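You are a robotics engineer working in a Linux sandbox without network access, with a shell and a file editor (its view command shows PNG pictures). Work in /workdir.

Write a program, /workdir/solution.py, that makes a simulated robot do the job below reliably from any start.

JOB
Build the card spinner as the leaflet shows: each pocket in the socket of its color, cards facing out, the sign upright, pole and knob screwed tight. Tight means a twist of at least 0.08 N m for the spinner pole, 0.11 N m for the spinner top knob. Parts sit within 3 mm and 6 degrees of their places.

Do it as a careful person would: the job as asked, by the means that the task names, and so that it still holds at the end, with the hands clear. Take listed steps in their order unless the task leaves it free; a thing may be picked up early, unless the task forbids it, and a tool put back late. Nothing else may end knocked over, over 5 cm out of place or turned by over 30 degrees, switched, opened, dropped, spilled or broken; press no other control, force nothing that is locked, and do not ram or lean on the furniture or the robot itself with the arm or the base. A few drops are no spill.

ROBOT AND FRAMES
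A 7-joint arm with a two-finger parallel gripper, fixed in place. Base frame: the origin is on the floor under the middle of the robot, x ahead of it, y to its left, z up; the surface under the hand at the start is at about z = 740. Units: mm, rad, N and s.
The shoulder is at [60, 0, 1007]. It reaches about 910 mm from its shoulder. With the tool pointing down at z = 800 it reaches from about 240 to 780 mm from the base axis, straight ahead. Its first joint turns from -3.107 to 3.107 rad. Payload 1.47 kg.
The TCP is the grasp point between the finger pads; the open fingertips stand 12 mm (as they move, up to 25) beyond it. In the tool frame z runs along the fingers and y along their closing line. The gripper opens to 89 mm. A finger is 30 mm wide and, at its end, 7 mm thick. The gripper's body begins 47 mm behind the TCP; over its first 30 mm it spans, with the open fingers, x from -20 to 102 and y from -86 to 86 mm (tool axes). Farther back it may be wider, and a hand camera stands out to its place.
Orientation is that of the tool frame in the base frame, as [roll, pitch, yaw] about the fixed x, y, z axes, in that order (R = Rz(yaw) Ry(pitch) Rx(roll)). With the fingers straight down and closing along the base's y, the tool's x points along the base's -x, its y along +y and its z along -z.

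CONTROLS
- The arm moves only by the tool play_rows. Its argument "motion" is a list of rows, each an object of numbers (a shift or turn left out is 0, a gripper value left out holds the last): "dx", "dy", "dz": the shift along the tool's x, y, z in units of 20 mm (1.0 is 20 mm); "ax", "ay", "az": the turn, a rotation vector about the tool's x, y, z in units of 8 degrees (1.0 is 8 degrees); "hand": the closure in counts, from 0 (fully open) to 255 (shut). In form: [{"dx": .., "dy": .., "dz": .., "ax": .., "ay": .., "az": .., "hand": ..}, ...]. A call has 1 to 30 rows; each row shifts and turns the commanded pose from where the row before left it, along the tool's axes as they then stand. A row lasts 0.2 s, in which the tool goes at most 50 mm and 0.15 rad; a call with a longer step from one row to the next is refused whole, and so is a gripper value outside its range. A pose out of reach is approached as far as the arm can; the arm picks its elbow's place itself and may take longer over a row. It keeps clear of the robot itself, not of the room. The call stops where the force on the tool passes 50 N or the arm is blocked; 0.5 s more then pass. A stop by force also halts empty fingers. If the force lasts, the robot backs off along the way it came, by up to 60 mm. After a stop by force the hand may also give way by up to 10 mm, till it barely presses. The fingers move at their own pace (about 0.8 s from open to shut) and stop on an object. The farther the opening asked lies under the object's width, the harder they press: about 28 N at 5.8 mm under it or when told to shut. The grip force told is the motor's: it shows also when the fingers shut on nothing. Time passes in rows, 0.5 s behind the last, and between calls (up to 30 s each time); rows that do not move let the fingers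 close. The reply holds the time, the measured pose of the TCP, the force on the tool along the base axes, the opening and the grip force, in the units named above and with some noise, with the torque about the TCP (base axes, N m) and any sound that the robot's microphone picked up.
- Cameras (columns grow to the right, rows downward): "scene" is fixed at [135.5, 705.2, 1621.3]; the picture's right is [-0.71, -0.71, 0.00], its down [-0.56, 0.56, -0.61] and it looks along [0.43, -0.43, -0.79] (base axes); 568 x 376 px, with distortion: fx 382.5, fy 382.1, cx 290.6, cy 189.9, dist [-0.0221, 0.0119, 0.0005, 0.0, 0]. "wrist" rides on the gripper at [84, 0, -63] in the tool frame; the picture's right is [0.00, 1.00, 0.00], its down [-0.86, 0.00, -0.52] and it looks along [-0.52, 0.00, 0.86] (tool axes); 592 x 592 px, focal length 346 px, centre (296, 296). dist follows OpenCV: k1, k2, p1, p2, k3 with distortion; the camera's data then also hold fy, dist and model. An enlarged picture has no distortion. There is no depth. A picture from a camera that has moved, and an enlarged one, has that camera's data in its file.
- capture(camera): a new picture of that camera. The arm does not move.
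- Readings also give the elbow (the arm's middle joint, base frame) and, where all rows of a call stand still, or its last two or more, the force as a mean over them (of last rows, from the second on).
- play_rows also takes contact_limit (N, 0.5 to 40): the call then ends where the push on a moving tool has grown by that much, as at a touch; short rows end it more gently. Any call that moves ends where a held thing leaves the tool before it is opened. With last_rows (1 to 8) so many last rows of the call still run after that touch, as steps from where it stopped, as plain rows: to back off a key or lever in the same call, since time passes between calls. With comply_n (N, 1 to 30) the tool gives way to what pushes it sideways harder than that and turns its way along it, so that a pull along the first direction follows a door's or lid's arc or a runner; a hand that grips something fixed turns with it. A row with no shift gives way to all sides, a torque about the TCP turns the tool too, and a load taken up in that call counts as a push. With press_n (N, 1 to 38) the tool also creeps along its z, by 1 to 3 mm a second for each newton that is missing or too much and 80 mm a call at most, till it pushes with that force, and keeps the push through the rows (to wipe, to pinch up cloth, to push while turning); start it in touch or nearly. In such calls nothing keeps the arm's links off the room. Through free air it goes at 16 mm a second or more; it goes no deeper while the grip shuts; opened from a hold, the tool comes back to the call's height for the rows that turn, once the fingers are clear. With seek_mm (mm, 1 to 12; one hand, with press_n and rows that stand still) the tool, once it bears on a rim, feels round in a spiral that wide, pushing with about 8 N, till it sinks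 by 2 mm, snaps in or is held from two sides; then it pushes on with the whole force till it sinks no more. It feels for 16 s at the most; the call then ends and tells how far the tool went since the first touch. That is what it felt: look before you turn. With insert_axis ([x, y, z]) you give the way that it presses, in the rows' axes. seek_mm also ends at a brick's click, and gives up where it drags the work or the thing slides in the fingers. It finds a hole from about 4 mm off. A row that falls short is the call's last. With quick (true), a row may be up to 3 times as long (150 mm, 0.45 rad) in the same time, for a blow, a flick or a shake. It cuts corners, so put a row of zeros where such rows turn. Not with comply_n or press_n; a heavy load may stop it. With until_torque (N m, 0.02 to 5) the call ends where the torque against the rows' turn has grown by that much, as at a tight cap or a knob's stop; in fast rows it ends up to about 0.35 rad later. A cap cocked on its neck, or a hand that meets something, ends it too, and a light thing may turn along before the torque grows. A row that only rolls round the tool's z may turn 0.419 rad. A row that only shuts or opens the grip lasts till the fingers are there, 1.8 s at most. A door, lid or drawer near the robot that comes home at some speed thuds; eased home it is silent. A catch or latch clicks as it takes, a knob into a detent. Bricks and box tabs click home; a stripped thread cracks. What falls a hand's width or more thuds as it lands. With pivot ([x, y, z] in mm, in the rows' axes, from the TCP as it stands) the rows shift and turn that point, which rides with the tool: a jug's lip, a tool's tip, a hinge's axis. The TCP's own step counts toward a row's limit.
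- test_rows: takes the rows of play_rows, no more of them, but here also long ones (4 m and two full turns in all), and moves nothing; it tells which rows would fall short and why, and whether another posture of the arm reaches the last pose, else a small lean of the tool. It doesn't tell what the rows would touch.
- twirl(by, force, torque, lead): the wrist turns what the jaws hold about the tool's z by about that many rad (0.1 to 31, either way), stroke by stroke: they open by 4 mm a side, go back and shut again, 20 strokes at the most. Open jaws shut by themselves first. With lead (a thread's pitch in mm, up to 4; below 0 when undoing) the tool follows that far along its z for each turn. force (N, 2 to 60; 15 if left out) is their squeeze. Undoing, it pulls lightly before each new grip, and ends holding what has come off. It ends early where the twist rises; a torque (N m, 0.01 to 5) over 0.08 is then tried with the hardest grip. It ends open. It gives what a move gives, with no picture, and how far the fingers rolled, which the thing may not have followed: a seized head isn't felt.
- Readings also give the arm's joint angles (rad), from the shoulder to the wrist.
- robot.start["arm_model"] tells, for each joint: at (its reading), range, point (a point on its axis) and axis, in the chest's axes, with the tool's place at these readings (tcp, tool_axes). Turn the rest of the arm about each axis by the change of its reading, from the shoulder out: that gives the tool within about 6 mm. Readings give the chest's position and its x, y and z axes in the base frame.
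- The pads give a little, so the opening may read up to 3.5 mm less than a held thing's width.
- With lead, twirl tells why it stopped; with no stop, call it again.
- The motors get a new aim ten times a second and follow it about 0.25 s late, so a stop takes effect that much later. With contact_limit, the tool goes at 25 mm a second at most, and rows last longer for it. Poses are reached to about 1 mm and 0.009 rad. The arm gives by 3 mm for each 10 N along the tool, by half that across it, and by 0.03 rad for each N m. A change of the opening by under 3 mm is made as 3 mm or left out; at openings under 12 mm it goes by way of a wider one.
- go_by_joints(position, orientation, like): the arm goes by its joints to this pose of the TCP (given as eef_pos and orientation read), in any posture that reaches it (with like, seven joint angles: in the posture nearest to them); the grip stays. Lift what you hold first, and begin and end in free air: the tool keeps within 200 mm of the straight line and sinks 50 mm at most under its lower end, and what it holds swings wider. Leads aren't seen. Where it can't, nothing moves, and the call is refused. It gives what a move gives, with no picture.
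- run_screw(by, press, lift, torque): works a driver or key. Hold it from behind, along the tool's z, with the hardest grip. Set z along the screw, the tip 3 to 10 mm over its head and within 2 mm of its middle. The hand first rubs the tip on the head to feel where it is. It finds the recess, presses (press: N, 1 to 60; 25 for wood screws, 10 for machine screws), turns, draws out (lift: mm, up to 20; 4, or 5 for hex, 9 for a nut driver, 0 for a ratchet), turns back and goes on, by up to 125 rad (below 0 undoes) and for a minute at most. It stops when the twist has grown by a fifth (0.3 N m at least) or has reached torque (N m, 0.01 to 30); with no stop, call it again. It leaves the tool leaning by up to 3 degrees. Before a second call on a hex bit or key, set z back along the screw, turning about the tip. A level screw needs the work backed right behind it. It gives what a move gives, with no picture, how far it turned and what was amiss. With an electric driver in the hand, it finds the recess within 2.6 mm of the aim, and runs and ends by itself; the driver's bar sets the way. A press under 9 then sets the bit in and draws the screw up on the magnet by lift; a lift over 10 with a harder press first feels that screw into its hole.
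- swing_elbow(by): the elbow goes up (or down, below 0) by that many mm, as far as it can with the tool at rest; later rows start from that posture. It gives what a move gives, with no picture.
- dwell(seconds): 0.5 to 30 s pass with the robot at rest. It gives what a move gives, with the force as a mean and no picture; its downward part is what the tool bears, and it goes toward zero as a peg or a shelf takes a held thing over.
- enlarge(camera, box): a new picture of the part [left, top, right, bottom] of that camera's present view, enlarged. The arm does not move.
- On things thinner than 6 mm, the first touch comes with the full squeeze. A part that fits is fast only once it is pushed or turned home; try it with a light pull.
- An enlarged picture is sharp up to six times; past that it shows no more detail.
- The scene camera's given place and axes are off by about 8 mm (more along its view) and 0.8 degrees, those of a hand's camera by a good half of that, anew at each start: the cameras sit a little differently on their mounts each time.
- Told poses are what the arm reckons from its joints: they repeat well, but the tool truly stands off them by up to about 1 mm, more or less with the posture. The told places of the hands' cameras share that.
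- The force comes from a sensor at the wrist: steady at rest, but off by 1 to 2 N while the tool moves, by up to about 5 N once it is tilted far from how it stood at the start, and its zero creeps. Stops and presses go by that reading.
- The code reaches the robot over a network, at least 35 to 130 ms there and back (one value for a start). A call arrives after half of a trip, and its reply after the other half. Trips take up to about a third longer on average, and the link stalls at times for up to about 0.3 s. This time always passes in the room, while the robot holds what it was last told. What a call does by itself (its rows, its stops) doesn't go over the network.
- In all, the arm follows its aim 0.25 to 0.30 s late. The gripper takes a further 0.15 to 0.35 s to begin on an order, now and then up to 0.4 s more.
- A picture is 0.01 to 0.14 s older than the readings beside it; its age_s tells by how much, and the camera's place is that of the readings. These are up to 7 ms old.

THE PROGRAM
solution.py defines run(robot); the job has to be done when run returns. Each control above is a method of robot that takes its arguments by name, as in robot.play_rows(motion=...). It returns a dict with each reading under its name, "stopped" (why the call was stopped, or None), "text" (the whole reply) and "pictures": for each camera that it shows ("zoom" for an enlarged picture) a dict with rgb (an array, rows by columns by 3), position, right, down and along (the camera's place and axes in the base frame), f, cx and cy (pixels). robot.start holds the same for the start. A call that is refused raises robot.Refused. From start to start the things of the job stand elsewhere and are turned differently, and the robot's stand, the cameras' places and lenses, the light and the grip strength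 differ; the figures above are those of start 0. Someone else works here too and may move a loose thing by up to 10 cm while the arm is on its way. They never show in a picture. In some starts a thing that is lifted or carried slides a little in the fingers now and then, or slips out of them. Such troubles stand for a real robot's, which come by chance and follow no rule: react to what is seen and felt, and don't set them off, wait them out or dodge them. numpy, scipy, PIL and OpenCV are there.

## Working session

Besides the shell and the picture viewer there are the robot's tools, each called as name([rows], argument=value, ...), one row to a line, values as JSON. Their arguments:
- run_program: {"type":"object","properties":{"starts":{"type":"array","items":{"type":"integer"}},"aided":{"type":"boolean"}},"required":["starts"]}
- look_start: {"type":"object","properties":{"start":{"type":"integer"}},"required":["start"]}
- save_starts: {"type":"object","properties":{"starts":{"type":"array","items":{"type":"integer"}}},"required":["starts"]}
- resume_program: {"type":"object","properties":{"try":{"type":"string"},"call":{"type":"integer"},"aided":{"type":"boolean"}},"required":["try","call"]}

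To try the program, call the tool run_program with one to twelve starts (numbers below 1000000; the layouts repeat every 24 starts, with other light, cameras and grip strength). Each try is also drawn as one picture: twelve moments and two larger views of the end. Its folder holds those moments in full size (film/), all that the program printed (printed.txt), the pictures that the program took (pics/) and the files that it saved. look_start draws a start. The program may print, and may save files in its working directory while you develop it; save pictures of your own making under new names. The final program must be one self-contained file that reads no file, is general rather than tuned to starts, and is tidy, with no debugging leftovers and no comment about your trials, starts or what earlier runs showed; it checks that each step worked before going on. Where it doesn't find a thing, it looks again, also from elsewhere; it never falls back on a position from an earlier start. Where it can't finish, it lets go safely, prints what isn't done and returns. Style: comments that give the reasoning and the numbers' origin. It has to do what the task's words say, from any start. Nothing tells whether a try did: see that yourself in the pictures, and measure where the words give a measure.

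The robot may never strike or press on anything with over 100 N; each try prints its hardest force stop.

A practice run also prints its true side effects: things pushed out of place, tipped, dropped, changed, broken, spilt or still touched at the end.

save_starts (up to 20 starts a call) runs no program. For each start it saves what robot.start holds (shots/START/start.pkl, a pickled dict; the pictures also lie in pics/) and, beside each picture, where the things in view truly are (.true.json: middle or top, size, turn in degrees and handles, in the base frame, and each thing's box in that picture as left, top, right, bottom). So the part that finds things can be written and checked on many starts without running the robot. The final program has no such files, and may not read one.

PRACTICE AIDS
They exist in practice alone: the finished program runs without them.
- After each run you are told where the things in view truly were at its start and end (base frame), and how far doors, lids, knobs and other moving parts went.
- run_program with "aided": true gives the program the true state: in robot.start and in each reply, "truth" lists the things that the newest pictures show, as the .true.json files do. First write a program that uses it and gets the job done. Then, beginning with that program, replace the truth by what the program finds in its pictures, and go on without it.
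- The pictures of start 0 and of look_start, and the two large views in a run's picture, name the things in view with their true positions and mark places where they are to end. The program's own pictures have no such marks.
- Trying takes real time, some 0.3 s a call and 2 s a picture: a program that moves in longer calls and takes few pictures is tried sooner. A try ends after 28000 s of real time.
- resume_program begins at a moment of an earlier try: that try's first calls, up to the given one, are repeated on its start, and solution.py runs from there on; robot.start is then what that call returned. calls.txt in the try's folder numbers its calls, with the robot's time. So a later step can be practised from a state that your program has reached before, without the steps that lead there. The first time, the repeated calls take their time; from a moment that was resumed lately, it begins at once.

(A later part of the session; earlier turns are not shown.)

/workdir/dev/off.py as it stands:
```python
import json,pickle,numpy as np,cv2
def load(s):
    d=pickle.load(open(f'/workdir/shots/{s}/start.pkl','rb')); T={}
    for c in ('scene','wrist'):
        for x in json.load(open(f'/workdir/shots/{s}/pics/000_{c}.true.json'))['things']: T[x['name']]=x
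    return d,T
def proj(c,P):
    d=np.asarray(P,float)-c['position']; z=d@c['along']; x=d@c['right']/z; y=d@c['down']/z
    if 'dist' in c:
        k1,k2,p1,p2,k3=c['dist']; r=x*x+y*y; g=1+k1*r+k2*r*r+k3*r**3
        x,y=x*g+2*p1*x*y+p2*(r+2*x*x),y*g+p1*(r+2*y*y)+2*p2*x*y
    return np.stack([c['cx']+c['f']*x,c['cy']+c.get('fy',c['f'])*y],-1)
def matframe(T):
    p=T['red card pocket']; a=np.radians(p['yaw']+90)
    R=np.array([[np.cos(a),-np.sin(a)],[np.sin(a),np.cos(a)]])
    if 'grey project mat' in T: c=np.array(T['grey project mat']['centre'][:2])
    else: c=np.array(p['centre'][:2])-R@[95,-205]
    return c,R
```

```bash
cd /workdir && cat src/g_plan.py; cat dev/tail.py dev/lib.py mk.sh
```

```text
# ---------------------------------------------------------------- choosing grasps and ways

YAWS = np.radians(np.arange(0, 360, 15))
LEANS = np.radians(np.arange(-180, 180, 5))
HOVER = 50.0  # the camera's axis meets the tool's about this far beyond the fingertips


def tool_for(in_hand, goal):
    """The tool's pose that brings a thing, held as in_hand, to the goal."""
    R = goal.R @ in_hand.R.T
    return goal.p - R @ in_hand.p, R


def held_as(part, thing, p, R):
    """The thing's pose in the tool's frame. A round one is counted as turned with y on the closing line."""
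    held = thing.seen_from(p, R)
    if part.is_round:
        held.R = held.R @ about_z(heading(-held.R[1]) - np.pi / 2)
    return held


def wide_of(part, margin):
    """An opening that leaves the margin on each side; it stays under full, where the fingers are slow."""
    return min(part.width + 2 * margin, 85)


class Planner:
    """Weighs grasps and places by the arm's strain and by the room around the hand."""

    def __init__(self, arm, bench):
        self.arm, self.bench = arm, bench

    def room(self, p, R, opening, things, load=None):
        """The least distance of hand, forearm and load from the things and the walls."""
        hand = hand_at(p, R, opening)
        bodies = hand + ([load] if load else [])
        _, wrist, elbow = self.arm.posture(p, R)
        links = np.concatenate([np.linspace(wrist, end, 7) for end in (p - TOOL_ALONG * R[:, 2], elbow)])
        gaps = [self.bench.to_walls(body.to_world(body.shape.corners)) for body in bodies]
        gaps += [min(body.heights[0] for body in hand[1:]) - self.bench.mat.p[2] - 4]
        for thing in things:
            gaps += [body.gap(thing) for body in bodies]
            gaps += [thing.shape.distance(thing.to_local(links)).min() - LINK_RADIUS]
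        return min(gaps)

    def tightness(self, p, R, opening, things):
        """The cost of going straight down to a pose and back."""
        room = min(self.room(p + rise * UP, R, opening, things) for rise in (0, 30))
        walled = self.room(p + 60 * UP, R, opening, []) < 22
        return np.inf if room < 2.5 or walled else 0.15 * max(15 - room, 0)

    def turning(self, R):
        """A small cost on turning the hand, so that a new look doesn't change a plan without need."""
        return 0.1 * np.linalg.norm(turn_of(R @ self.arm.R.T))

    def pad_place(self, part, thing, R):
        """(cost, TCP) at which the pads cover most of the span and the fingertips stay off the ground."""
        tip, (low, high) = finger_reach(part.width), part.span
        line = thing.to_world(np.linspace([0, part.bearing_y, low], [0, part.bearing_y, high], 15))
        offsets = np.stack(np.meshgrid(np.arange(-24, 25, 2.0), [0], tip + np.arange(-30, 20, 0.5)), -1).reshape(-1, 3)
        places = line.mean(0) - offsets @ R.T
        x, _, z = np.moveaxis((line - places[:, None]) @ R, -1, 0)
        # A pad is 30 wide and 37 long; its outer 3 mm can't be counted on.
        inside = np.minimum(15 - abs(x), np.minimum(tip - z, z - tip + 37))
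        covered = np.clip(inside / 3 + 0.3, 0, 1).mean(1) * (high - low)
        wide = wide_of(part, 8) / 2 + 7
        tips = places[:, None] + block((-15, 15), (-wide, wide), [tip]) @ R.T
        allowed = ((tips[..., 2] >= self.bench.ground(tips) + 1.5) & (thing.to_local(tips)[..., 2] >= part.lowest)).all(1)
        costs = (2 * (1 - np.minimum(covered / min(high - low, 28), 1)) + 0.004 * abs(offsets[:, 0])
                 + 0.001 * (tip - offsets[:, 2]) + np.where(allowed & (covered > 3), 0, np.inf))
        return costs.min(), places[costs.argmin()]

    def grasps(self, part):
        """(cost, pose) of the grasps that the arm reaches, the cheapest first."""
        thing, found = self.bench.loose[part], []
        if part.socket is not None:
            yaws = (-np.pi / 2, np.pi / 2)
        elif abs(thing.R[2, 2]) > 0.9:
            yaws = YAWS + heading(thing.to_local(self.arm.shoulder))
        else:
            yaws = heading(thing.R[2]) + np.array([0, np.pi])
        for yaw, lean in itertools.product(yaws, LEANS):
            R = thing.R @ hand_axes(yaw, lean)
            # Beyond these leans the camera or the wrist would meet the table.
            if R[2, 2] > -0.4 or R[2, 0] < -0.5 or abs(R[2, 1]) > 0.3:
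                continue
            if self.arm.strain(thing.middle - 20 * R[:, 2], R) == np.inf:
                continue
            cost, p = self.pad_place(part, thing, R)
            cost += max(self.arm.strain(p + rise * UP, R) for rise in (0, HOVER))
            found.append((cost + angle_between(R[:, 2], -UP) + self.turning(R), p, R))
        return sorted((f for f in found if f[0] < np.inf), key=lambda f: f[0])

    def seats(self, part):
        """(cost, thing, how far it slides down) for each way to put the part on the spinner."""
        seat, slide = self.bench.seat_of(part), part.entry - part.seat
        if part.socket is not None:
            return [(0, seat, slide)]
        out = self.arm.outward(seat.p)
        # With the sockets on the diagonals, no pocket calls for the last joint's stop or the longest reach.
        return [(0.6 * (1 + np.cos(4 * yaw)) * (part is TURNTABLE), Thing(part.shape, seat.p, about_z(out + yaw)), slide)
                for yaw in YAWS]

    def free_spots(self, part, near, room):
        """(cost, place) on the mat, within easy reach and away from other things, the cheapest first."""
        spots = self.bench.mat.to_world(block(np.arange(-150, 151, 20), np.arange(-340, 341, 20), [0]))
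        free = np.min([t.shape.distance(t.to_local(spots + 5 * UP)) for t in self.bench.things(part)], 0)
        reach = np.linalg.norm((spots - self.arm.shoulder)[:, :2], axis=1)
        costs = (0.03 * np.maximum(room - free, 0) + 0.01 * np.maximum(abs(reach - 480) - 70, 0)
                 + 0.002 * np.linalg.norm(spots - near, axis=1) + np.where(free > part.shape.radius + 15, 0, np.inf))
        chosen = []
        for k in np.argsort(costs):
            if costs[k] < np.inf and all(np.linalg.norm(spots[k] - spot) > 70 for _, spot in chosen):
                chosen.append((costs[k], spots[k]))
        return chosen[:10]

    def parkings(self, part, near, stances):
        """Like seats(), for the ways to put the part on the mat in one of the stances."""
        found, things = [], self.bench.things(part)
        for (cost, spot), stance, yaw in itertools.product(
                self.free_spots(part, near, part.shape.radius + 110), stances, YAWS[::2]):
            goal = Thing(part.shape, spot, about_z(self.arm.outward(spot) + yaw) @ stance)
            goal = self.bench.set_down(goal.moved(spot - goal.middle))
            if goal.tilt > 0.5:
                # To be stood up later, it has to be taken with the hand leaning back over its top end.
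                R = hand_axes(heading(goal.R[:, 2]), -0.45)
                p = goal.middle + 10 * UP - 15 * R[:, 2]
                cost += self.arm.strain(p, R)
                if cost < np.inf and self.room(p, R, wide_of(part, 8), things) < 10:
                    continue
            if cost < np.inf:
                found.append((cost, goal, 0))
        return found

    def place(self, part, in_hand, goals):
        """(cost, goal) that best suits the way the part is held; the goal is None if none does."""
        tries = []
        for cost, goal, slide in goals:
            p, R = tool_for(in_hand, goal)
            if R[2, 2] < -0.38 and R[2, 0] > -0.5:
                cost += max(self.arm.strain(p + rise * UP, R) for rise in {0, slide + 10})
                tries.append((cost + 0.5 * angle_between(R[:, 2], -UP) + self.turning(R), p, R, goal))
        best, things = (np.inf, None), self.bench.things(part)
        for cost, p, R, goal in sorted(tries, key=lambda t: t[0])[:60]:
            if cost >= best[0]:
                break
            cost += self.tightness(p, R, wide_of(part, 6), things)
            if cost < best[0]:
                best = cost, goal
        return best

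    def transfer(self, part, goals, true_to_axis=False):
        """The tool's pose for the best grasp that also serves one of the goals, or None.

        true_to_axis: the part is to be screwed, so its axis has to be the tool's.
        """
        thing, things, opening = self.bench.loose[part], self.bench.things(part), wide_of(part, 8)
        best, places, least = (np.inf, None), {}, 0.0
        for cost, p, R in self.grasps(part):
            if cost + least >= best[0]:
                break
            in_hand = held_as(part, thing, p, R)
            if true_to_axis and in_hand.R[2, 2] > -0.9999:
                continue
            alike = (*in_hand.p.round(), *in_hand.R.round(2).ravel())
            if alike not in places:
                fits = min(body.gap(thing) for body in hand_at(p, R, opening)) > 1.5
                places[alike] = self.place(part, in_hand, goals)[0] if fits else np.inf
                # Other grasps will hardly find a much better place than the best so far.
                least = min(places.values()) - 0.4 if min(places.values()) < np.inf else 0.0
            if cost + places[alike] < best[0]:
                cost += places[alike] + self.tightness(p, R, opening, things)
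                best = min(best, (cost, (p, R)), key=lambda b: b[0])
        return best[1]

    def route(self, p, R, load=None, part=None):
        """Three runs of poses: up, across and down, as low as is safe. load is in the tool's frame."""
        arm, things = self.arm, self.bench.things(part)
        start, S = arm.aim_p, arm.aim_R
        far = np.linalg.norm((p - start)[:2]) > 40
        # Over longer ways all stays above the loose parts, which may have been moved unseen: an empty
        # hand above the pole (137), a load only above the pockets (84), since it could fall.
        floor = self.bench.mat.p[2] + (0 if not far else 100 if load else 150)

        def run(*stops):
            return [(arm.within_reach(*pose), pose[1]) for a, b in zip(stops, stops[1:]) for pose in arm.line(*a, *b, 30)]

        def is_free(pose):
            carried = [load.carried_to(*pose)] if load else []
            return (min(body.heights[0] for body in hand_at(*pose, arm.opening) + carried) >= floor
                    and self.room(*pose, arm.opening, things, *carried) >= (20 if far else 10))

        # Where the hand would swing into a wall, it turns over the middle of the mat instead.
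        for detour in (False, True):
            for height in np.arange(min(start[2], p[2]), max(start[2], p[2], 1080) + 16, 15):
                first, last = (np.array([*end[:2], max(end[2], height)]) for end in (start, p))
                middle = np.array([*self.bench.mat.to_world(-60 * X)[:2], height])
                across = run((first, S), *([(middle, S), (middle, R)] if detour else []), (last, R))
                if all(map(is_free, across)):
                    return run((start, S), (first, S)), across, run((last, R), (p, R))
        raise Setback("no free way")


# ================= development logger
import pickle, time as _time, traceback, os, sys
np.set_printoptions(precision=2, suppress=True, linewidth=200)
LOG = []; TRUTH = {}; SNAP = []; _B = []
_NAMES = {FOOT: 'spinner foot', RING: 'bearing ring', TURNTABLE: 'spinner turntable', COLLAR: 'brass collar', POLE: 'spinner pole', PLATE: 'sign plate', DRUM: 'sign drum', KNOB: 'spinner top knob', HOLDER: 'pole peg holder', **{p: p.colour + ' card pocket' for p in POCKETS}}
def _pose(t): return None if t is None else (t.p.copy(), t.R.copy())
def _state():
    if not _B: return None
    b = _B[0]; n = b.bench
    return dict(mount=b.mount, tint=b.tint, part=b.part and b.part.name, in_hand=_pose(b.in_hand), mat=_pose(n.mat), loose={p.name: _pose(t) for p, t in n.loose.items()}, built=[p.name for p in n.built], spinner=_pose(n.spinner), missing=[p.name for p in n.missing])
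class _Proxy:
    def __init__(s, r):
        s._r = r; s.start = r.start; s.Refused = r.Refused; s._keep('start', {}, r.start, True)
    def _keep(s, name, kw, reply, full=False):
        e = dict(reply)
        if e.get('pictures'):
            e['state'] = _state()
            if not full: e['pictures'] = {c: {k: v for k, v in p.items() if k != 'rgb'} for c, p in e['pictures'].items()}
        t = e.get('truth', []); t = t['things'] if isinstance(t, dict) else t
        for x in t:
            o = TRUTH.get(x['name'])
            if o and name == 'capture' and np.linalg.norm(np.subtract(o['centre'], x['centre'])) > 4 and not (_B and _B[0].part and _NAMES[_B[0].part] == x['name']):
                print('      TRUTH moved', x['name'], o['centre'], '->', x['centre'], 'yaw', x['yaw'], 'tilt', x['tilt'])
            TRUTH[x['name']] = dict(x, call=len(LOG))
        if 'eef_pos' in e and name != 'start':
            extra = [l[:170] for l in e['text'].split('\n') if l.split(':')[0] not in ('time', 'eef_pos', 'orientation', 'contact_force', 'wrist_torque', 'opening', 'finger_force', 'joint angles', 'elbow', 'chest position', 'chest axes', "joints allow a turn about the tool's z of", 'mean force') and 'the force on the tool changed' not in l]
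            if extra: print('      #%d' % len(LOG), name, e['eef_pos'], 'F', e['contact_force'], 'o', e['opening'], extra)
        LOG.append((name, kw, e))
    def __getattr__(s, name):
        f = getattr(s._r, name)
        def call(**kw):
            try:
                reply = f(**kw)
            except s.Refused as e:
                print('   REFUSED', name, e); raise
            s._keep(name, kw, reply); return reply
        return call
def _err(part, t):
    x = TRUTH.get(_NAMES[part])
    if x is None or t is None: return ''
    dz = _B[0].bench.mat.p[2] - 749 if _B else 0
    return 'err %s tilt %.0f/%d%s' % ((t.middle - x['centre'] - dz * UP).round(1), np.degrees(t.tilt), x['tilt'], '' if part.is_round else ' yaw %.1f/%d' % (np.degrees(heading(t.R[:, 0])), x['yaw']))
def _hook(cls, name, after, before=None):
    f = getattr(cls, name)
    def g(self, *a, **k):
        pre = before(self, *a, **k) if before else None
        r = f(self, *a, **k)
        try: after(self, r, pre, *a, **k)
        except Exception: traceback.print_exc(file=sys.stdout)
        return r
    setattr(cls, name, g)
def _t(): return '#%d t%.0f' % (len(LOG) - 1, _B[0].arm.reply['time'])
def _nop(*a, **k): pass
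_hook(Builder, '__init__', lambda s, *a: _B.append(s))
_hook(Builder, 'install', _nop, lambda s, p: print('==', p.name, _t(), 'cpu %.0f' % _time.process_time()))
_hook(Builder, 'get_bearings', lambda s, *a: print('mat', s.bench.mat.p, 'true', TRUTH.get('grey project mat', {}).get('centre'), 'mount', s.mount * [1, 1, 1, 57, 57, 57]))
_hook(Builder, 'find', lambda s, r, pre, p: print('  find', p.name, r, _t()))
_hook(Bench, 'search', lambda s, r, pre, p, v, *a: print('  search', p.name, len(v), 'views', ['%.2f' % x[0] for x in r[:3]], _err(p, r[0][1]) if r else '', _t()))
_hook(Bench, 'refine', lambda s, r, pre, p, v: print('  refine', p.name, r, '%.2f' % likeness(s.loose[p], v, s.things(p)), _err(p, s.loose[p]), _t()))
_hook(Bench, 'follow_spinner', lambda s, r, pre, v, *a: print('  spinner', r, '%.2f' % likeness(s.spinner, v, list(s.loose.values())), 'moved', (s.spinner.p - pre.p).round(1)[:2], 'err', (s.spinner.p - TRUTH.get('spinner foot', dict(centre=[0, 0, 0]))['centre']).round(1)[:2], 'yaw %.1f/%s' % (np.degrees(heading(s.spinner.R[:, 0])), TRUTH.get('spinner turntable', {}).get('yaw')), _t()), lambda s, *a: s.spinner)
_hook(Builder, 'take', lambda s, r, pre, p: print('  took', p.name, 'o', s.arm.opening, 'held', s.in_hand.p, 'lean %.0f' % np.degrees(np.arcsin(s.arm.R[2, 0])), 'q', s.arm.joints, _t()))
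def _after_hold(s, r, pre, v):
    h = v.hand; v.hand = h[:2]
    print('  hold %.2f (was %.2f)' % (likeness(s.load, [v], []), likeness(pre.carried_to(s.arm.p, s.arm.R), [v], [])), 'shift', s.in_hand.middle - pre.middle, 'turn %.1f' % np.degrees(turn_of(s.in_hand.R @ pre.R.T)[1]), _err(s.part, s.load), 'o', s.arm.opening, _t()); v.hand = h
_hook(Builder, 'check_hold', _after_hold, lambda s, v: s.in_hand)
_hook(Builder, 'lower', lambda s, r, pre, p, R, **k: print('  lower left %.1f' % r, 'xy', (s.arm.p - p)[:2], 'F', s.arm.force, 'touch' if s.arm.reply['stopped'] else '', _t()))
_hook(Builder, 'confirm', lambda s, r, pre, p: print('  confirmed', p.name, _err(p, s.bench.seat_of(p)), _t()))
_hook(Builder, 'put_down', lambda s, r, pre, g: print('  put down', r, _t()))
_run = run
def run(robot):
    t = _time.time(); c = _time.process_time(); real = sys.stdout; sys.stdout = open('out.txt', 'w', buffering=1)
    try: _run(_Proxy(robot))
    except Exception: traceback.print_exc(file=sys.stdout)
    finally:
        sys.stdout.close(); sys.stdout = real
        pickle.dump(LOG, open('log.pkl', 'wb'))
        lines = open('out.txt').read().strip().split('\n')
        for l in [l for l in lines[:-1] if l[:1].isalpha() and not l.startswith('mat ')][:8] + lines[-1:]: print(l[:120])
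        print('calls', len(LOG), 'real %.0f cpu %.0f' % (_time.time() - t, _time.process_time() - c))
import sys,glob,pickle,json
sys.path.insert(0,'/workdir'); sys.path.insert(0,'/workdir/dev')
from mont import mont
from off import load,matframe
for _f in sorted(glob.glob('/workdir/src/*.py')): exec(compile(open(_f).read(),_f,'exec'))
np.set_printoptions(precision=2,suppress=True,linewidth=170)
def rlog(r): return pickle.load(open(glob.glob(f'/workdir/runs/{r:03d}_*/log.pkl')[0],'rb'))
def rect(view,o,ex,ey,hx,hy,s=6,step=5):
    X,Y=np.meshgrid(np.arange(-hx,hx,1/s)+.5/s,np.arange(hy,-hy,-1/s)-.5/s)
    im=sample(view.rgb,view.project(np.array(o)+X[...,None]*ex+Y[...,None]*ey))[...,::-1].copy()
    for x in range(-hx//step*step,hx,step):
        u=int((x+hx)*s); cv2.line(im,(u,0),(u,8),(0,0,255)); 
        if x%(2*step)==0: cv2.putText(im,str(x),(u-8,20),0,.4,(0,0,255))
        for y in range(-hy//step*step,hy,step): cv2.circle(im,(u,int((hy-y)*s)),1,(255,0,255),-1)
    for y in range(-hy//step*step,hy,step):
        if y%(2*step)==0: cv2.putText(im,str(y),(2,int((hy-y)*s)+4),0,.4,(0,0,255))
    return im
NAMES={'spinner foot':FOOT,'bearing ring':RING,'spinner turntable':TURNTABLE,'brass collar':COLLAR,'spinner pole':POLE,'sign plate':PLATE,'sign drum':DRUM,'spinner top knob':KNOB,'pole peg holder':HOLDER,**{p.colour+' card pocket':p for p in POCKETS}}
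TRUE={p:n for n,p in NAMES.items()}
def true_thing(x,dz=0):
    sh=NAMES[x['name']].shape; R=about_z(np.radians(x['yaw']))
    if sh is KNOB.shape and x['tilt']>10: R=R@turn([0,-np.radians(x['tilt']),0])
    t=Thing(sh,[0,0,0],R); t=t.moved(np.array(x['centre'])-t.middle)
    if x['tilt']<3: t.p[2]=x['foot_top_z'][0]
    t.p[2]+=dz
    return t
def things_of(T): return {n:true_thing(x) for n,x in T.items() if n in NAMES}
MOUNTS=pickle.load(open('/workdir/dev/mounts.pkl','rb'))
def draw(view,things,others=(),s=1,im=None,hand=False,col=(0,255,0)):
    if im is None: im=cv2.resize(view.rgb[...,::-1],None,fx=s,fy=s,interpolation=cv2.INTER_CUBIC)
    for t in things:
        P,n,w=outline(t,view,[o for o in list(things)+list(others) if o is not t])
        for u in view.project(P)*s: cv2.circle(im,(int(u[0]),int(u[1])),0 if s<2 else 1,col,-1)
    if hand:
        h=view.hand; view.hand=[]
        for t in h:
            P,n,w=outline(t,view,[o for o in h if o is not t])
            for u in view.project(P)*s: cv2.circle(im,(int(u[0]),int(u[1])),1,(0,255,255),-1)
        view.hand=h
    return im
def crop(view,t,others=(),size=300,things=None,margin=1.25):
    c=view.project(t.middle); r=view.f*t.shape.radius/view.depth(t.middle)*margin; s=size/(2*r)
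    A=np.array([[s,0,size/2-c[0]*s+s/2-.5],[0,s,size/2-c[1]*s+s/2-.5]])
    im=cv2.warpAffine(view.rgb[...,::-1].copy(),A,(size,size),flags=cv2.INTER_CUBIC)
    for k,x in enumerate(things or [t]):
        P,n,w=outline(x,view,others)
        for u in (view.project(P)-c)*s+size/2: cv2.circle(im,(int(u[0]),int(u[1])),0 if size<400 else 1,[(0,255,0),(255,0,255),(0,255,255)][k%3],-1)
    return im
def put(im,txt,y=12): cv2.putText(im,txt,(2,y),0,.42,(0,0,0),3); cv2.putText(im,txt,(2,y),0,.42,(255,255,255),1); return im
def eview(e,mount,k='w'): return View(e[k],hand_at(e['p'],e['R'],e.get('o',89))[:2],mount)
def run_dir(r,s=None): return sorted(glob.glob(f'/workdir/runs/{r:03d}_start{"*" if s is None else s}'))
def load_run(d):
    """list of dicts: pic, p, R, o, T (truth so far), call"""
    L=pickle.load(open(d+'/log.pkl','rb')); files=sorted(glob.glob(d+'/pics/*.png'),key=lambda f:int(f.split('/')[-1].split('_')[0])); files=[f for f in files if not f.split('/')[-1].startswith('000_')]
    out=[]; T={}; k=0
    for i,(name,kw,e) in enumerate(L):
        if 'eef_pos' in e: p=np.array(e['eef_pos']); R=Rotation.from_euler('xyz',e['orientation']).as_matrix(); o=e['opening']
        t=e.get('truth',[]); t=t['things'] if isinstance(t,dict) else t
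        T={**T,**{x['name']:x for x in t}}
        for c,pic in (e.get('pictures') or {}).items():
            if 'rgb' not in pic:
                pic=dict(pic); pic['rgb']=cv2.imread(files[k])[...,::-1].copy(); k+=1
            out.append(dict(cam=c if c!='zoom' else 'zoom '+kw['camera'],w=pic,p=p,R=R,o=o,T=T,now={x['name'] for x in t},call=i))
    return out
def survey_views(d):
    E=[e for e in load_run(d) if e['cam']=='wrist']; vs=[eview(e,np.zeros(6)) for e in E[:8]]
    m,z,a,sh=calibrate(vs[1:]); [v.remount(m) for v in vs]
    return vs,z,a,E[7]['T']
#!/bin/bash
cd /workdir; cat src/*.py > solution.py; [ "$1" = final ] || cat dev/tail.py "$@" >> solution.py; python3 -c "exec(compile(open('solution.py').read(),'solution.py','exec'))" && wc -l solution.py
```

```bash
cd /workdir && cat src/h_job.py; ls runs
```

```text
# ---------------------------------------------------------------- the job

ATTEMPTS = 6
PITCH = 1.25         # of both threads (M8)
FOOT_REACH = 660.0   # farther from the shoulder, the hand can't stand upright over the pole's top


class Builder:
    def __init__(self, robot):
        self.robot, self.arm = robot, Arm(robot)
        self.mount, self.tint = np.zeros(6), None
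        self.part = self.in_hand = None  # what the hand holds, and its pose in the tool's frame
        first = self.view_of(robot.start)
        self.bench = Bench(find_mat([first]))
        self.planner = Planner(self.arm, self.bench)
        self.first_view = first

    # ---- looking

    def view_of(self, reply):
        return View(reply["pictures"]["wrist"], hand_at(self.arm.p, self.arm.R, self.arm.opening)[:2], self.mount)

    def look(self):
        self.arm.rest()  # the arm follows late, and a picture may be older than its readings
        view = self.view_of(self.robot.capture(camera="wrist"))
        if self.tint is not None:
            self.judge_grey(view)
        return view

    def judge_grey(self, view):
        """The colour cast stays as it is, but each picture is exposed anew: the mat is the reference."""
        spots = self.bench.mat.to_world(block(np.arange(-190, 200, 20), np.arange(-390, 400, 20), [0]))
        spots = spots[view.sees(spots, self.bench.things())]
        light = sample(view.log, view.project(spots)[None]) if len(spots) > 20 else view.log
        view.grey = self.tint + np.median(light.mean(-1))

    def overview(self, y):
        """A picture straight down from 390 above the mat, which shows its whole depth."""
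        eye = self.bench.mat.to_world(np.array([-80, y, 390]))
        out = self.arm.outward(eye)
        R = hand_axes(out + 0.6 * wrap(heading(self.bench.mat.R[:, 0]) - out), CAMERA_TILT)
        self.travel(eye - R @ CAMERA, R)
        return self.look()

    def overviews(self):
        return [self.overview(y) for y in (-260, 0, 260)]

    def look_around(self, point, turns=(-1.1, 1.1), height=160):
        """Pictures of a place from several sides, with the hand's shadow beside it."""
        views = []
        for yaw in self.arm.outward(point) + np.array(turns):
            R = hand_axes(yaw)
            for rise in range(height, 400, 20):
                p = self.arm.within_reach(point + 50 * R[:, 0] + rise * UP, R)
                if self.planner.room(p, R, self.arm.opening, self.bench.things()) > 25:
                    self.travel(p, R)
                    views.append(self.look())
                    break
        return views

    def get_bearings(self):
        """Finds the mat and, from its grid, how the camera truly sits; then finds the parts."""
        arm, bench = self.arm, self.bench
        home = bench.mat.to_world(np.array([-130, 0, 300]))
        arm.move(home)
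        arm.straighten(home, hand_axes(arm.outward(home), 0.3))
        wide = [self.overview(0)]
        bench.mat = find_mat([self.first_view, *wide])
        wide += [self.overview(-260), self.overview(260)]
        bench.mat = find_mat(wide)
        close = []
        for y in (110, -30, 230):
            spot = bench.mat.to_world(np.array([-50, y, 185]))
            for yaw, lean in ((2, 0), (0, -0.4), (-2, 0), (0, 0.4)):
                self.travel(spot, hand_axes(arm.outward(spot) + yaw, lean))
                close.append(self.look())
            self.mount, height, _, share = calibrate(wide + close)
            if share > 0.65:
                break
        else:
            raise Setback("the camera can't be calibrated on the mat's grid")
        for view in wide:
            view.remount(self.mount)
        mat = find_mat(wide)
        mat.p[2] = height
        bench.mat = fit(mat, wide, [], np.array([15, 15, 0.01, 1e-5, 1e-5, 0.003]), spreads=(10, 8, 6, 4, 3, 2, 1.5))
        self.tint = np.mean([view.grey - view.grey.mean() for view in wide], 0)
        # The large parts come first, so that they are known to hide the small ones.
        for part in (FOOT, TURNTABLE, *POCKETS, HOLDER, RING, DRUM, PLATE, COLLAR, KNOB):
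            if not bench.locate(part, wide):
                bench.missing.add(part)

    def examine(self, part, point):
        """Looks closely at a place and tries the part there in every stance."""
        return self.bench.locate(part, self.look_around(point), point, 60)

    def find(self, part):
        """Looks for a part all over the table, and then from more sides where it may be hidden."""
        bench = self.bench
        last = bench.loose.pop(part, None)
        bench.missing.discard(part)
        for score, thing in bench.search(part, self.overviews())[:3]:
            if score > 0.6 and self.examine(part, thing.middle):
                return True
        for thing in filter(None, (last, bench.spinner)):
            if bench.locate(part, self.look_around(thing.middle, (-2.2, 0, 2.2), 200), thing.middle, 220):
                return True
        return False

    # ---- moving

    def travel(self, p, R):
        arm = self.arm
        for poses in self.planner.route(p, R, self.in_hand, self.part):
            stopped = arm.play(poses) if poses else None
            self.check_grip()
            if stopped and (stopped != "out of reach" or np.linalg.norm(arm.p - poses[-1][0]) > 10):
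                raise Setback("the arm stopped on its way: " + stopped)
        arm.raise_elbow()

    def rise(self, by):
        self.arm.move(self.arm.within_reach(self.arm.aim_p + by * UP, self.arm.aim_R), step=20)

    def lower(self, p, R, beyond=0.0, limit=4):
        """From straight above, feels its way down to a pose. Returns by how much it stays above it."""
        self.arm.move(self.arm.aim_p - (self.arm.p[2] - p[2] + beyond) * UP, step=4, contact_limit=limit)
        return self.arm.p[2] - p[2]

    def poise(self, p, R):
        self.arm.move(p, R, step=15)
        self.arm.settle(p, R)

    # ---- taking

    @property
    def load(self):
        return self.in_hand.carried_to(self.arm.p, self.arm.R)

    def check_grip(self):
        """The pads give, so the opening may read 3.5 under a part's width; much less means empty jaws."""
        if self.part and self.arm.opening < self.part.width - 6:
            self.bench.loose[self.part] = self.bench.set_down(self.load)
            self.bench.missing.add(self.part)
            self.part = self.in_hand = None
            raise Setback("it slipped out of the fingers")

    def goals(self, part, thing):
        """The lists of goals for a part, from the most useful down: its seat, upright, on its side."""
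        if part is FOOT:
            yield [(0, Thing(part.shape, self.site(), about_z(yaw)), 0) for yaw in YAWS], False
            return
        yield self.planner.seats(part), True
        yield self.planner.parkings(part, thing.middle, [UPRIGHT]), False
        yield self.planner.parkings(part, thing.middle, part.lying), False

    def choose_grasp(self, part):
        for goals, is_seat in self.goals(part, self.bench.loose[part]):
            grasp = self.planner.transfer(part, goals, is_seat and part.twist > 0)
            if grasp:
                return grasp
        raise Setback("no grasp is free")

    def approach(self, part):
        """Brings the hand over the part, looking twice on the way since it may be moved meanwhile."""
        arm, bench = self.arm, self.bench
        views, last = [], None
        for _ in range(10):
            for lost in sorted(bench.missing | {part} - {*bench.loose}, key=lambda lost: lost is part):
                if not self.find(lost) and lost is part:
                    raise Setback("it isn't to be seen")
                last = None
            p, R = self.choose_grasp(part)
            if not last or np.linalg.norm(p - last[0]) > 15 or np.linalg.norm(turn_of(R @ last[1].T)) > 0.3:
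                views = []
            if len(views) == 2:
                return p, R
            last = p, R
            self.travel(p + (self.depth_of_grasp(part, p, R) + (45 if views else 140)) * UP, R)
            views.append(self.look())
            before = bench.loose[part]
            bench.review(views[-1])
            if np.linalg.norm(bench.loose[part].middle - before.middle) > 6:
                views = views[-1:]
            if part not in bench.missing and not bench.refine(part, views):
                bench.missing.add(part)
        raise Setback("it doesn't stay in place")

    def depth_of_grasp(self, part, p, R):
        """How far the fingertips go below the part's top."""
        return self.bench.loose[part].heights[1] - hand_at(p, R, part.width)[0].heights[0]

    def take(self, part):
        arm = self.arm
        if abs(arm.joints[2]) > 0.5:
            self.straighten()
        arm.set_fingers(wide_of(part, 8))
        p, R = self.approach(part)
        self.poise(p + (self.depth_of_grasp(part, p, R) + 5) * UP, R)
        if self.lower(p, R, limit=5) > 2.5:
            raise Setback("the fingers met something on the way down")
        arm.settle(p, R, within=0.4, tries=3)
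        arm.set_fingers(0)
        arm.rest(2)
        if abs(arm.opening - part.width + 1) > 4:
            raise Setback("the fingers didn't close on it")
        # Closing has squared the part to the pads and centred it between them.
        held = held_as(part, self.bench.loose.pop(part), arm.p, arm.R)
        closing = held.R[:, 0] if part.socket is not None else unit(Y - held.R[:, 2] * held.R[1, 2])
        held = held.moved(rotation=swing(closing, np.sign(closing[1]) * Y))
        self.part, self.in_hand = part, held.moved(-held.to_world(np.mean(part.span) * UP)[1] * Y)

    def straighten(self):
        """Resets the arm's posture high over the near half of the mat, where nothing is in the way."""
        p = self.bench.mat.to_world(np.array([-60, np.clip(self.bench.mat.to_local(self.arm.p)[1], -150, 150), 300]))
        R = hand_axes(self.arm.outward(p))
        p = self.arm.within_reach(p, R)
        self.travel(p, R)
        self.arm.straighten(p, R)

    def check_hold(self, view):
        """Fits the part in the hand. It can only slide along the pads and turn about the closing line."""
        arm, expected = self.arm, self.load
        self.check_grip()
        firm = fit(expected, [view], [], np.array([0.4, 0.15, 0.3, 0.002, 0.005, 0.002]), arm.R)
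        shifts = lattice(arm.R[:, 0], arm.R[:, 2], 15, 1.5)
        tries = [best_shift(expected.moved(rotation=turn(angle * arm.R[:, 1])), [view], [], shifts)
                 for angle in np.radians(np.arange(-30, 31, 5))]
        tries = [fit(thing, [view], [], np.array([3, 0.15, 3, 0.002, 0.1, 0.002]), arm.R, (5, 4, 3, 2, 2, 1.5, 1, 1))
                 for thing in [expected] + [thing for _, thing in sorted(tries, key=lambda t: -t[0])[:3]]]
        slid = max(tries, key=lambda thing: likeness(thing, [view], []))
        held = slid if likeness(slid, [view], []) > likeness(firm, [view], []) + 0.08 else firm
        self.in_hand = held.seen_from(arm.p, arm.R)
        view.hand = [*view.hand, held]

    # ---- putting

    def release(self):
        """Opens the hand and draws it up off the part, which is then loose."""
        part, thing = self.part, self.load
        self.part = self.in_hand = None
        self.bench.loose[part] = thing
        self.arm.set_fingers(wide_of(part, 6))
        self.arm.rest()
        self.rise(max(self.depth_of_grasp(part, self.arm.p, self.arm.R), part.entry - part.seat) + 25)

    def put_down(self, goals):
        """Sets the held part on the mat. Returns False if none of the goals suits the hold."""
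        part = self.part
        for rise in (40, None):
            goal = self.planner.place(part, self.in_hand, goals)[1]
            if not goal:
                return False
            p, R = tool_for(self.in_hand, goal)
            if rise:
                self.travel(p + rise * UP, R)
                view = self.look()
                self.check_hold(view)
                self.bench.review(view)
        self.travel(p + 20 * UP, R)
        self.poise(p + 8 * UP, R)
        self.lower(p, R, beyond=4, limit=2.5)
        self.check_grip()
        self.release()
        self.bench.loose[part] = self.bench.levelled(part, self.bench.loose[part])
        return True

    def line_up(self, part):
        """Looks at the hold and the spinner from two heights. Returns the tool's pose for the seat, or None."""
        bench, views = self.bench, []
        slide = part.entry - part.seat
        # The turntable hides the foot unless it is held aside; a pocket first stays above the others.
        for aside, gap in ((80 * (part is TURNTABLE), 55 if part.socket is None else 95), (0, 32), (0, 0)):
            goal = self.planner.place(part, self.in_hand, self.planner.seats(part))[1]
            if not goal or (part.twist and not self.true_to_axis()):
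                return None
            p, R = tool_for(self.in_hand, goal)
            if not gap:
                return p, R
            self.travel(p + (slide + gap) * UP - aside * unit(R[:, 0] * [1, 1, 0]), R)
            views.append(self.look())
            self.check_hold(views[-1])
            if in_sight(bench.spinner, views[-1], []) > 0.15 and not bench.follow_spinner(views):
                raise Setback("the spinner isn't where it was")

    def true_to_axis(self):
        """Whether the held part would turn about its own axis as the wrist rolls."""
        ends = self.in_hand.to_world(np.outer([0, self.part.span[1]], UP))
        return np.linalg.norm(ends[:, :2], axis=1).max() < 2.0

    def insert(self, part):
        """Lowers the part onto its seat, or onto the start of its thread. Returns False if the hold won't do."""
        arm, slide = self.arm, part.entry - part.seat
        for _ in range(3):
            seat = self.line_up(part)
            if not seat:
                return False
            p, R = seat
            self.poise(p + (slide + 6) * UP, R)
            left = self.lower(p, R, beyond=3)
            if left > part.thread + 1.3 and left < slide - 3:
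                left = self.lower(p, R, beyond=3, limit=9)
            if part.thread + 1.3 < left < slide + 3:
                arm.rest(3, press_n=8, seek_mm=4, insert_axis=(-arm.R[2]).tolist())
                left = self.lower(p, R, beyond=3)
            self.check_grip()
            if abs(left - part.thread) < 2:
                return True
            self.rise(slide - left + 20)
        raise Setback("it doesn't go in")

    def screw(self, part):
        arm = self.arm
        seat = tool_for(self.in_hand, self.bench.seat_of(part))[0][2]
        for _ in range(5):
            turns = max(arm.p[2] - seat, 0) / PITCH + 1
            reply = arm.do("twirl", by=min(2 * np.pi * turns, 31), force=15, torque=part.twist, lead=PITCH)
            if "rose to the torque" in reply["text"] or arm.p[2] < seat - 2.5:
                break
        self.in_hand = Thing(part.shape, self.in_hand.p * UP, self.in_hand.R)
        return "rose to the torque" in reply["text"] and abs(arm.p[2] - seat) < 2.5

    def confirm(self, part):
        """Counts the part as built in if the pictures show it on its seat."""
        bench, thing = self.bench, self.bench.loose[part]
        views = [self.look()]
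        for again in (True, False):
            seat = bench.seat_of(part)
            if part is TURNTABLE:
                seat = fit(Thing(part.shape, seat.p, about_z(heading(thing.R[:, 0]))), views, [], RESTING)
                bench.spinner = Thing(bench.spinner.shape, bench.spinner.p, seat.R)
            else:
                bench.follow_spinner(views)
            seat, others = bench.seat_of(part), bench.things(part)
            seen = fit(seat, views, others, RESTING / 3)
            if np.linalg.norm(seen.middle - seat.middle) < 3 and likeness(seen, views, others) > (
                    0.5 if part is POLE else STILL_THERE):
                bench.join(part, bench.spinner.R)
                return
            if again:
                views = self.look_around(seat.middle, height=120)
        bench.missing.add(part)
        raise Setback("it isn't seen on its seat")

    # ---- the steps

    def site(self):
        """The nearest place for the foot that is in reach and leaves room for the turntable."""
        bench, foot = self.bench, self.bench.loose[FOOT]
        spots = foot.p + lattice(X, Y, 200, 5)
        free = np.min([t.shape.distance(t.to_local(spots + 5 * UP)) - (95 if t.heights[1] > foot.p[2] + 22 else 76)
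                       for t in bench.things(FOOT)], 0)
        reach = np.linalg.norm((spots - self.arm.shoulder)[:, :2], axis=1)
        on_mat = (abs(bench.mat.to_local(spots)[:, :2]) < [160, 350]).all(1)
        good = (free > 0) & on_mat & (reach > 330) & (reach < FOOT_REACH + 7)
        return spots[np.argmin(np.linalg.norm(spots - foot.p, axis=1) + 1000 * ~good)]

    def set_foot(self):
        """The spinner is built where the foot stands; it is only slid if it has to be."""
        bench = self.bench
        if FOOT not in bench.loose and not self.find(FOOT):
            raise Setback("it isn't to be seen")
        if np.linalg.norm(self.site() - bench.loose[FOOT].p) > 8:
            site = self.site()
            self.take(FOOT)
            self.arm.move(self.arm.aim_p + (site - self.load.p) * [1, 1, 0] + UP, step=5)
            self.arm.move(self.arm.aim_p - UP)
            self.release()
            if not bench.refine(FOOT, [self.look()]):
                bench.missing.add(FOOT)
                raise Setback("it isn't where it was put")
        bench.join(FOOT, np.eye(3))

    def install(self, part):
        """Takes the part to its seat, by way of the mat as long as it can't be held the right way."""
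        if part is FOOT:
            return self.set_foot()
        thing = self.bench.loose.get(part)
        if thing and thing.tilt > 0.05 and not self.examine(part, thing.middle):
            self.bench.missing.add(part)
        for _ in range(5):
            self.take(part)
            if self.insert(part):
                tight = not part.twist or self.screw(part)
                self.release()
                if not tight:
                    raise Setback("it didn't screw tight at its seat")
                return self.confirm(part)
            self.park()
        raise Setback("it can't be held the right way")

    def park(self):
        near = self.load.middle
        if not any(self.put_down(self.planner.parkings(self.part, near, stances))
                   for stances in ([UPRIGHT], self.part.lying)):
            raise Setback("there is no place to put it down")

    def let_go(self):
        """After a setback: whatever is held goes back on the mat, and the open hand goes up."""
        arm = self.arm
        if self.part:
            try:
                self.park()
            except Setback:
                if self.part:
                    self.lower(arm.p - (self.load.heights[0] - self.bench.mat.p[2]) * UP, arm.R, beyond=10)
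                    self.bench.missing.add(self.part)
                    self.release()
        elif arm.reply["finger_force"] > 5:
            arm.set_fingers(min(arm.opening + 16, 85))
        self.rise(max(self.bench.mat.p[2] + 160 - arm.p[2], 30))

    def build(self):
        """Returns the parts that are not in place."""
        self.get_bearings()
        for part in STEPS:
            for _ in range(ATTEMPTS):
                try:
                    self.install(part)
                    break
                except Setback as why:
                    print(f"{part.name}: {why}")
                    self.let_go()
            else:
                break
        self.rise(100)
        return [part for part in STEPS if part not in self.bench.built]


def run(robot):
    try:
        undone = Builder(robot).build()
    except Setback as why:
        print("Nothing is built:", why)
        return
    print("Not done: " + ", ".join(part.name for part in undone) if undone else "The spinner is built.")
003_start0
004_start0
005_start0
006_start15
007_start15
008_start15
010_start26
011_start24
011_start25
011_start27
011_start28
011_start29
011_start30
011_start35
011_start37
011_start40
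011_start41
011_start42
011_start45
012_start48
012_start50
012_start69
```

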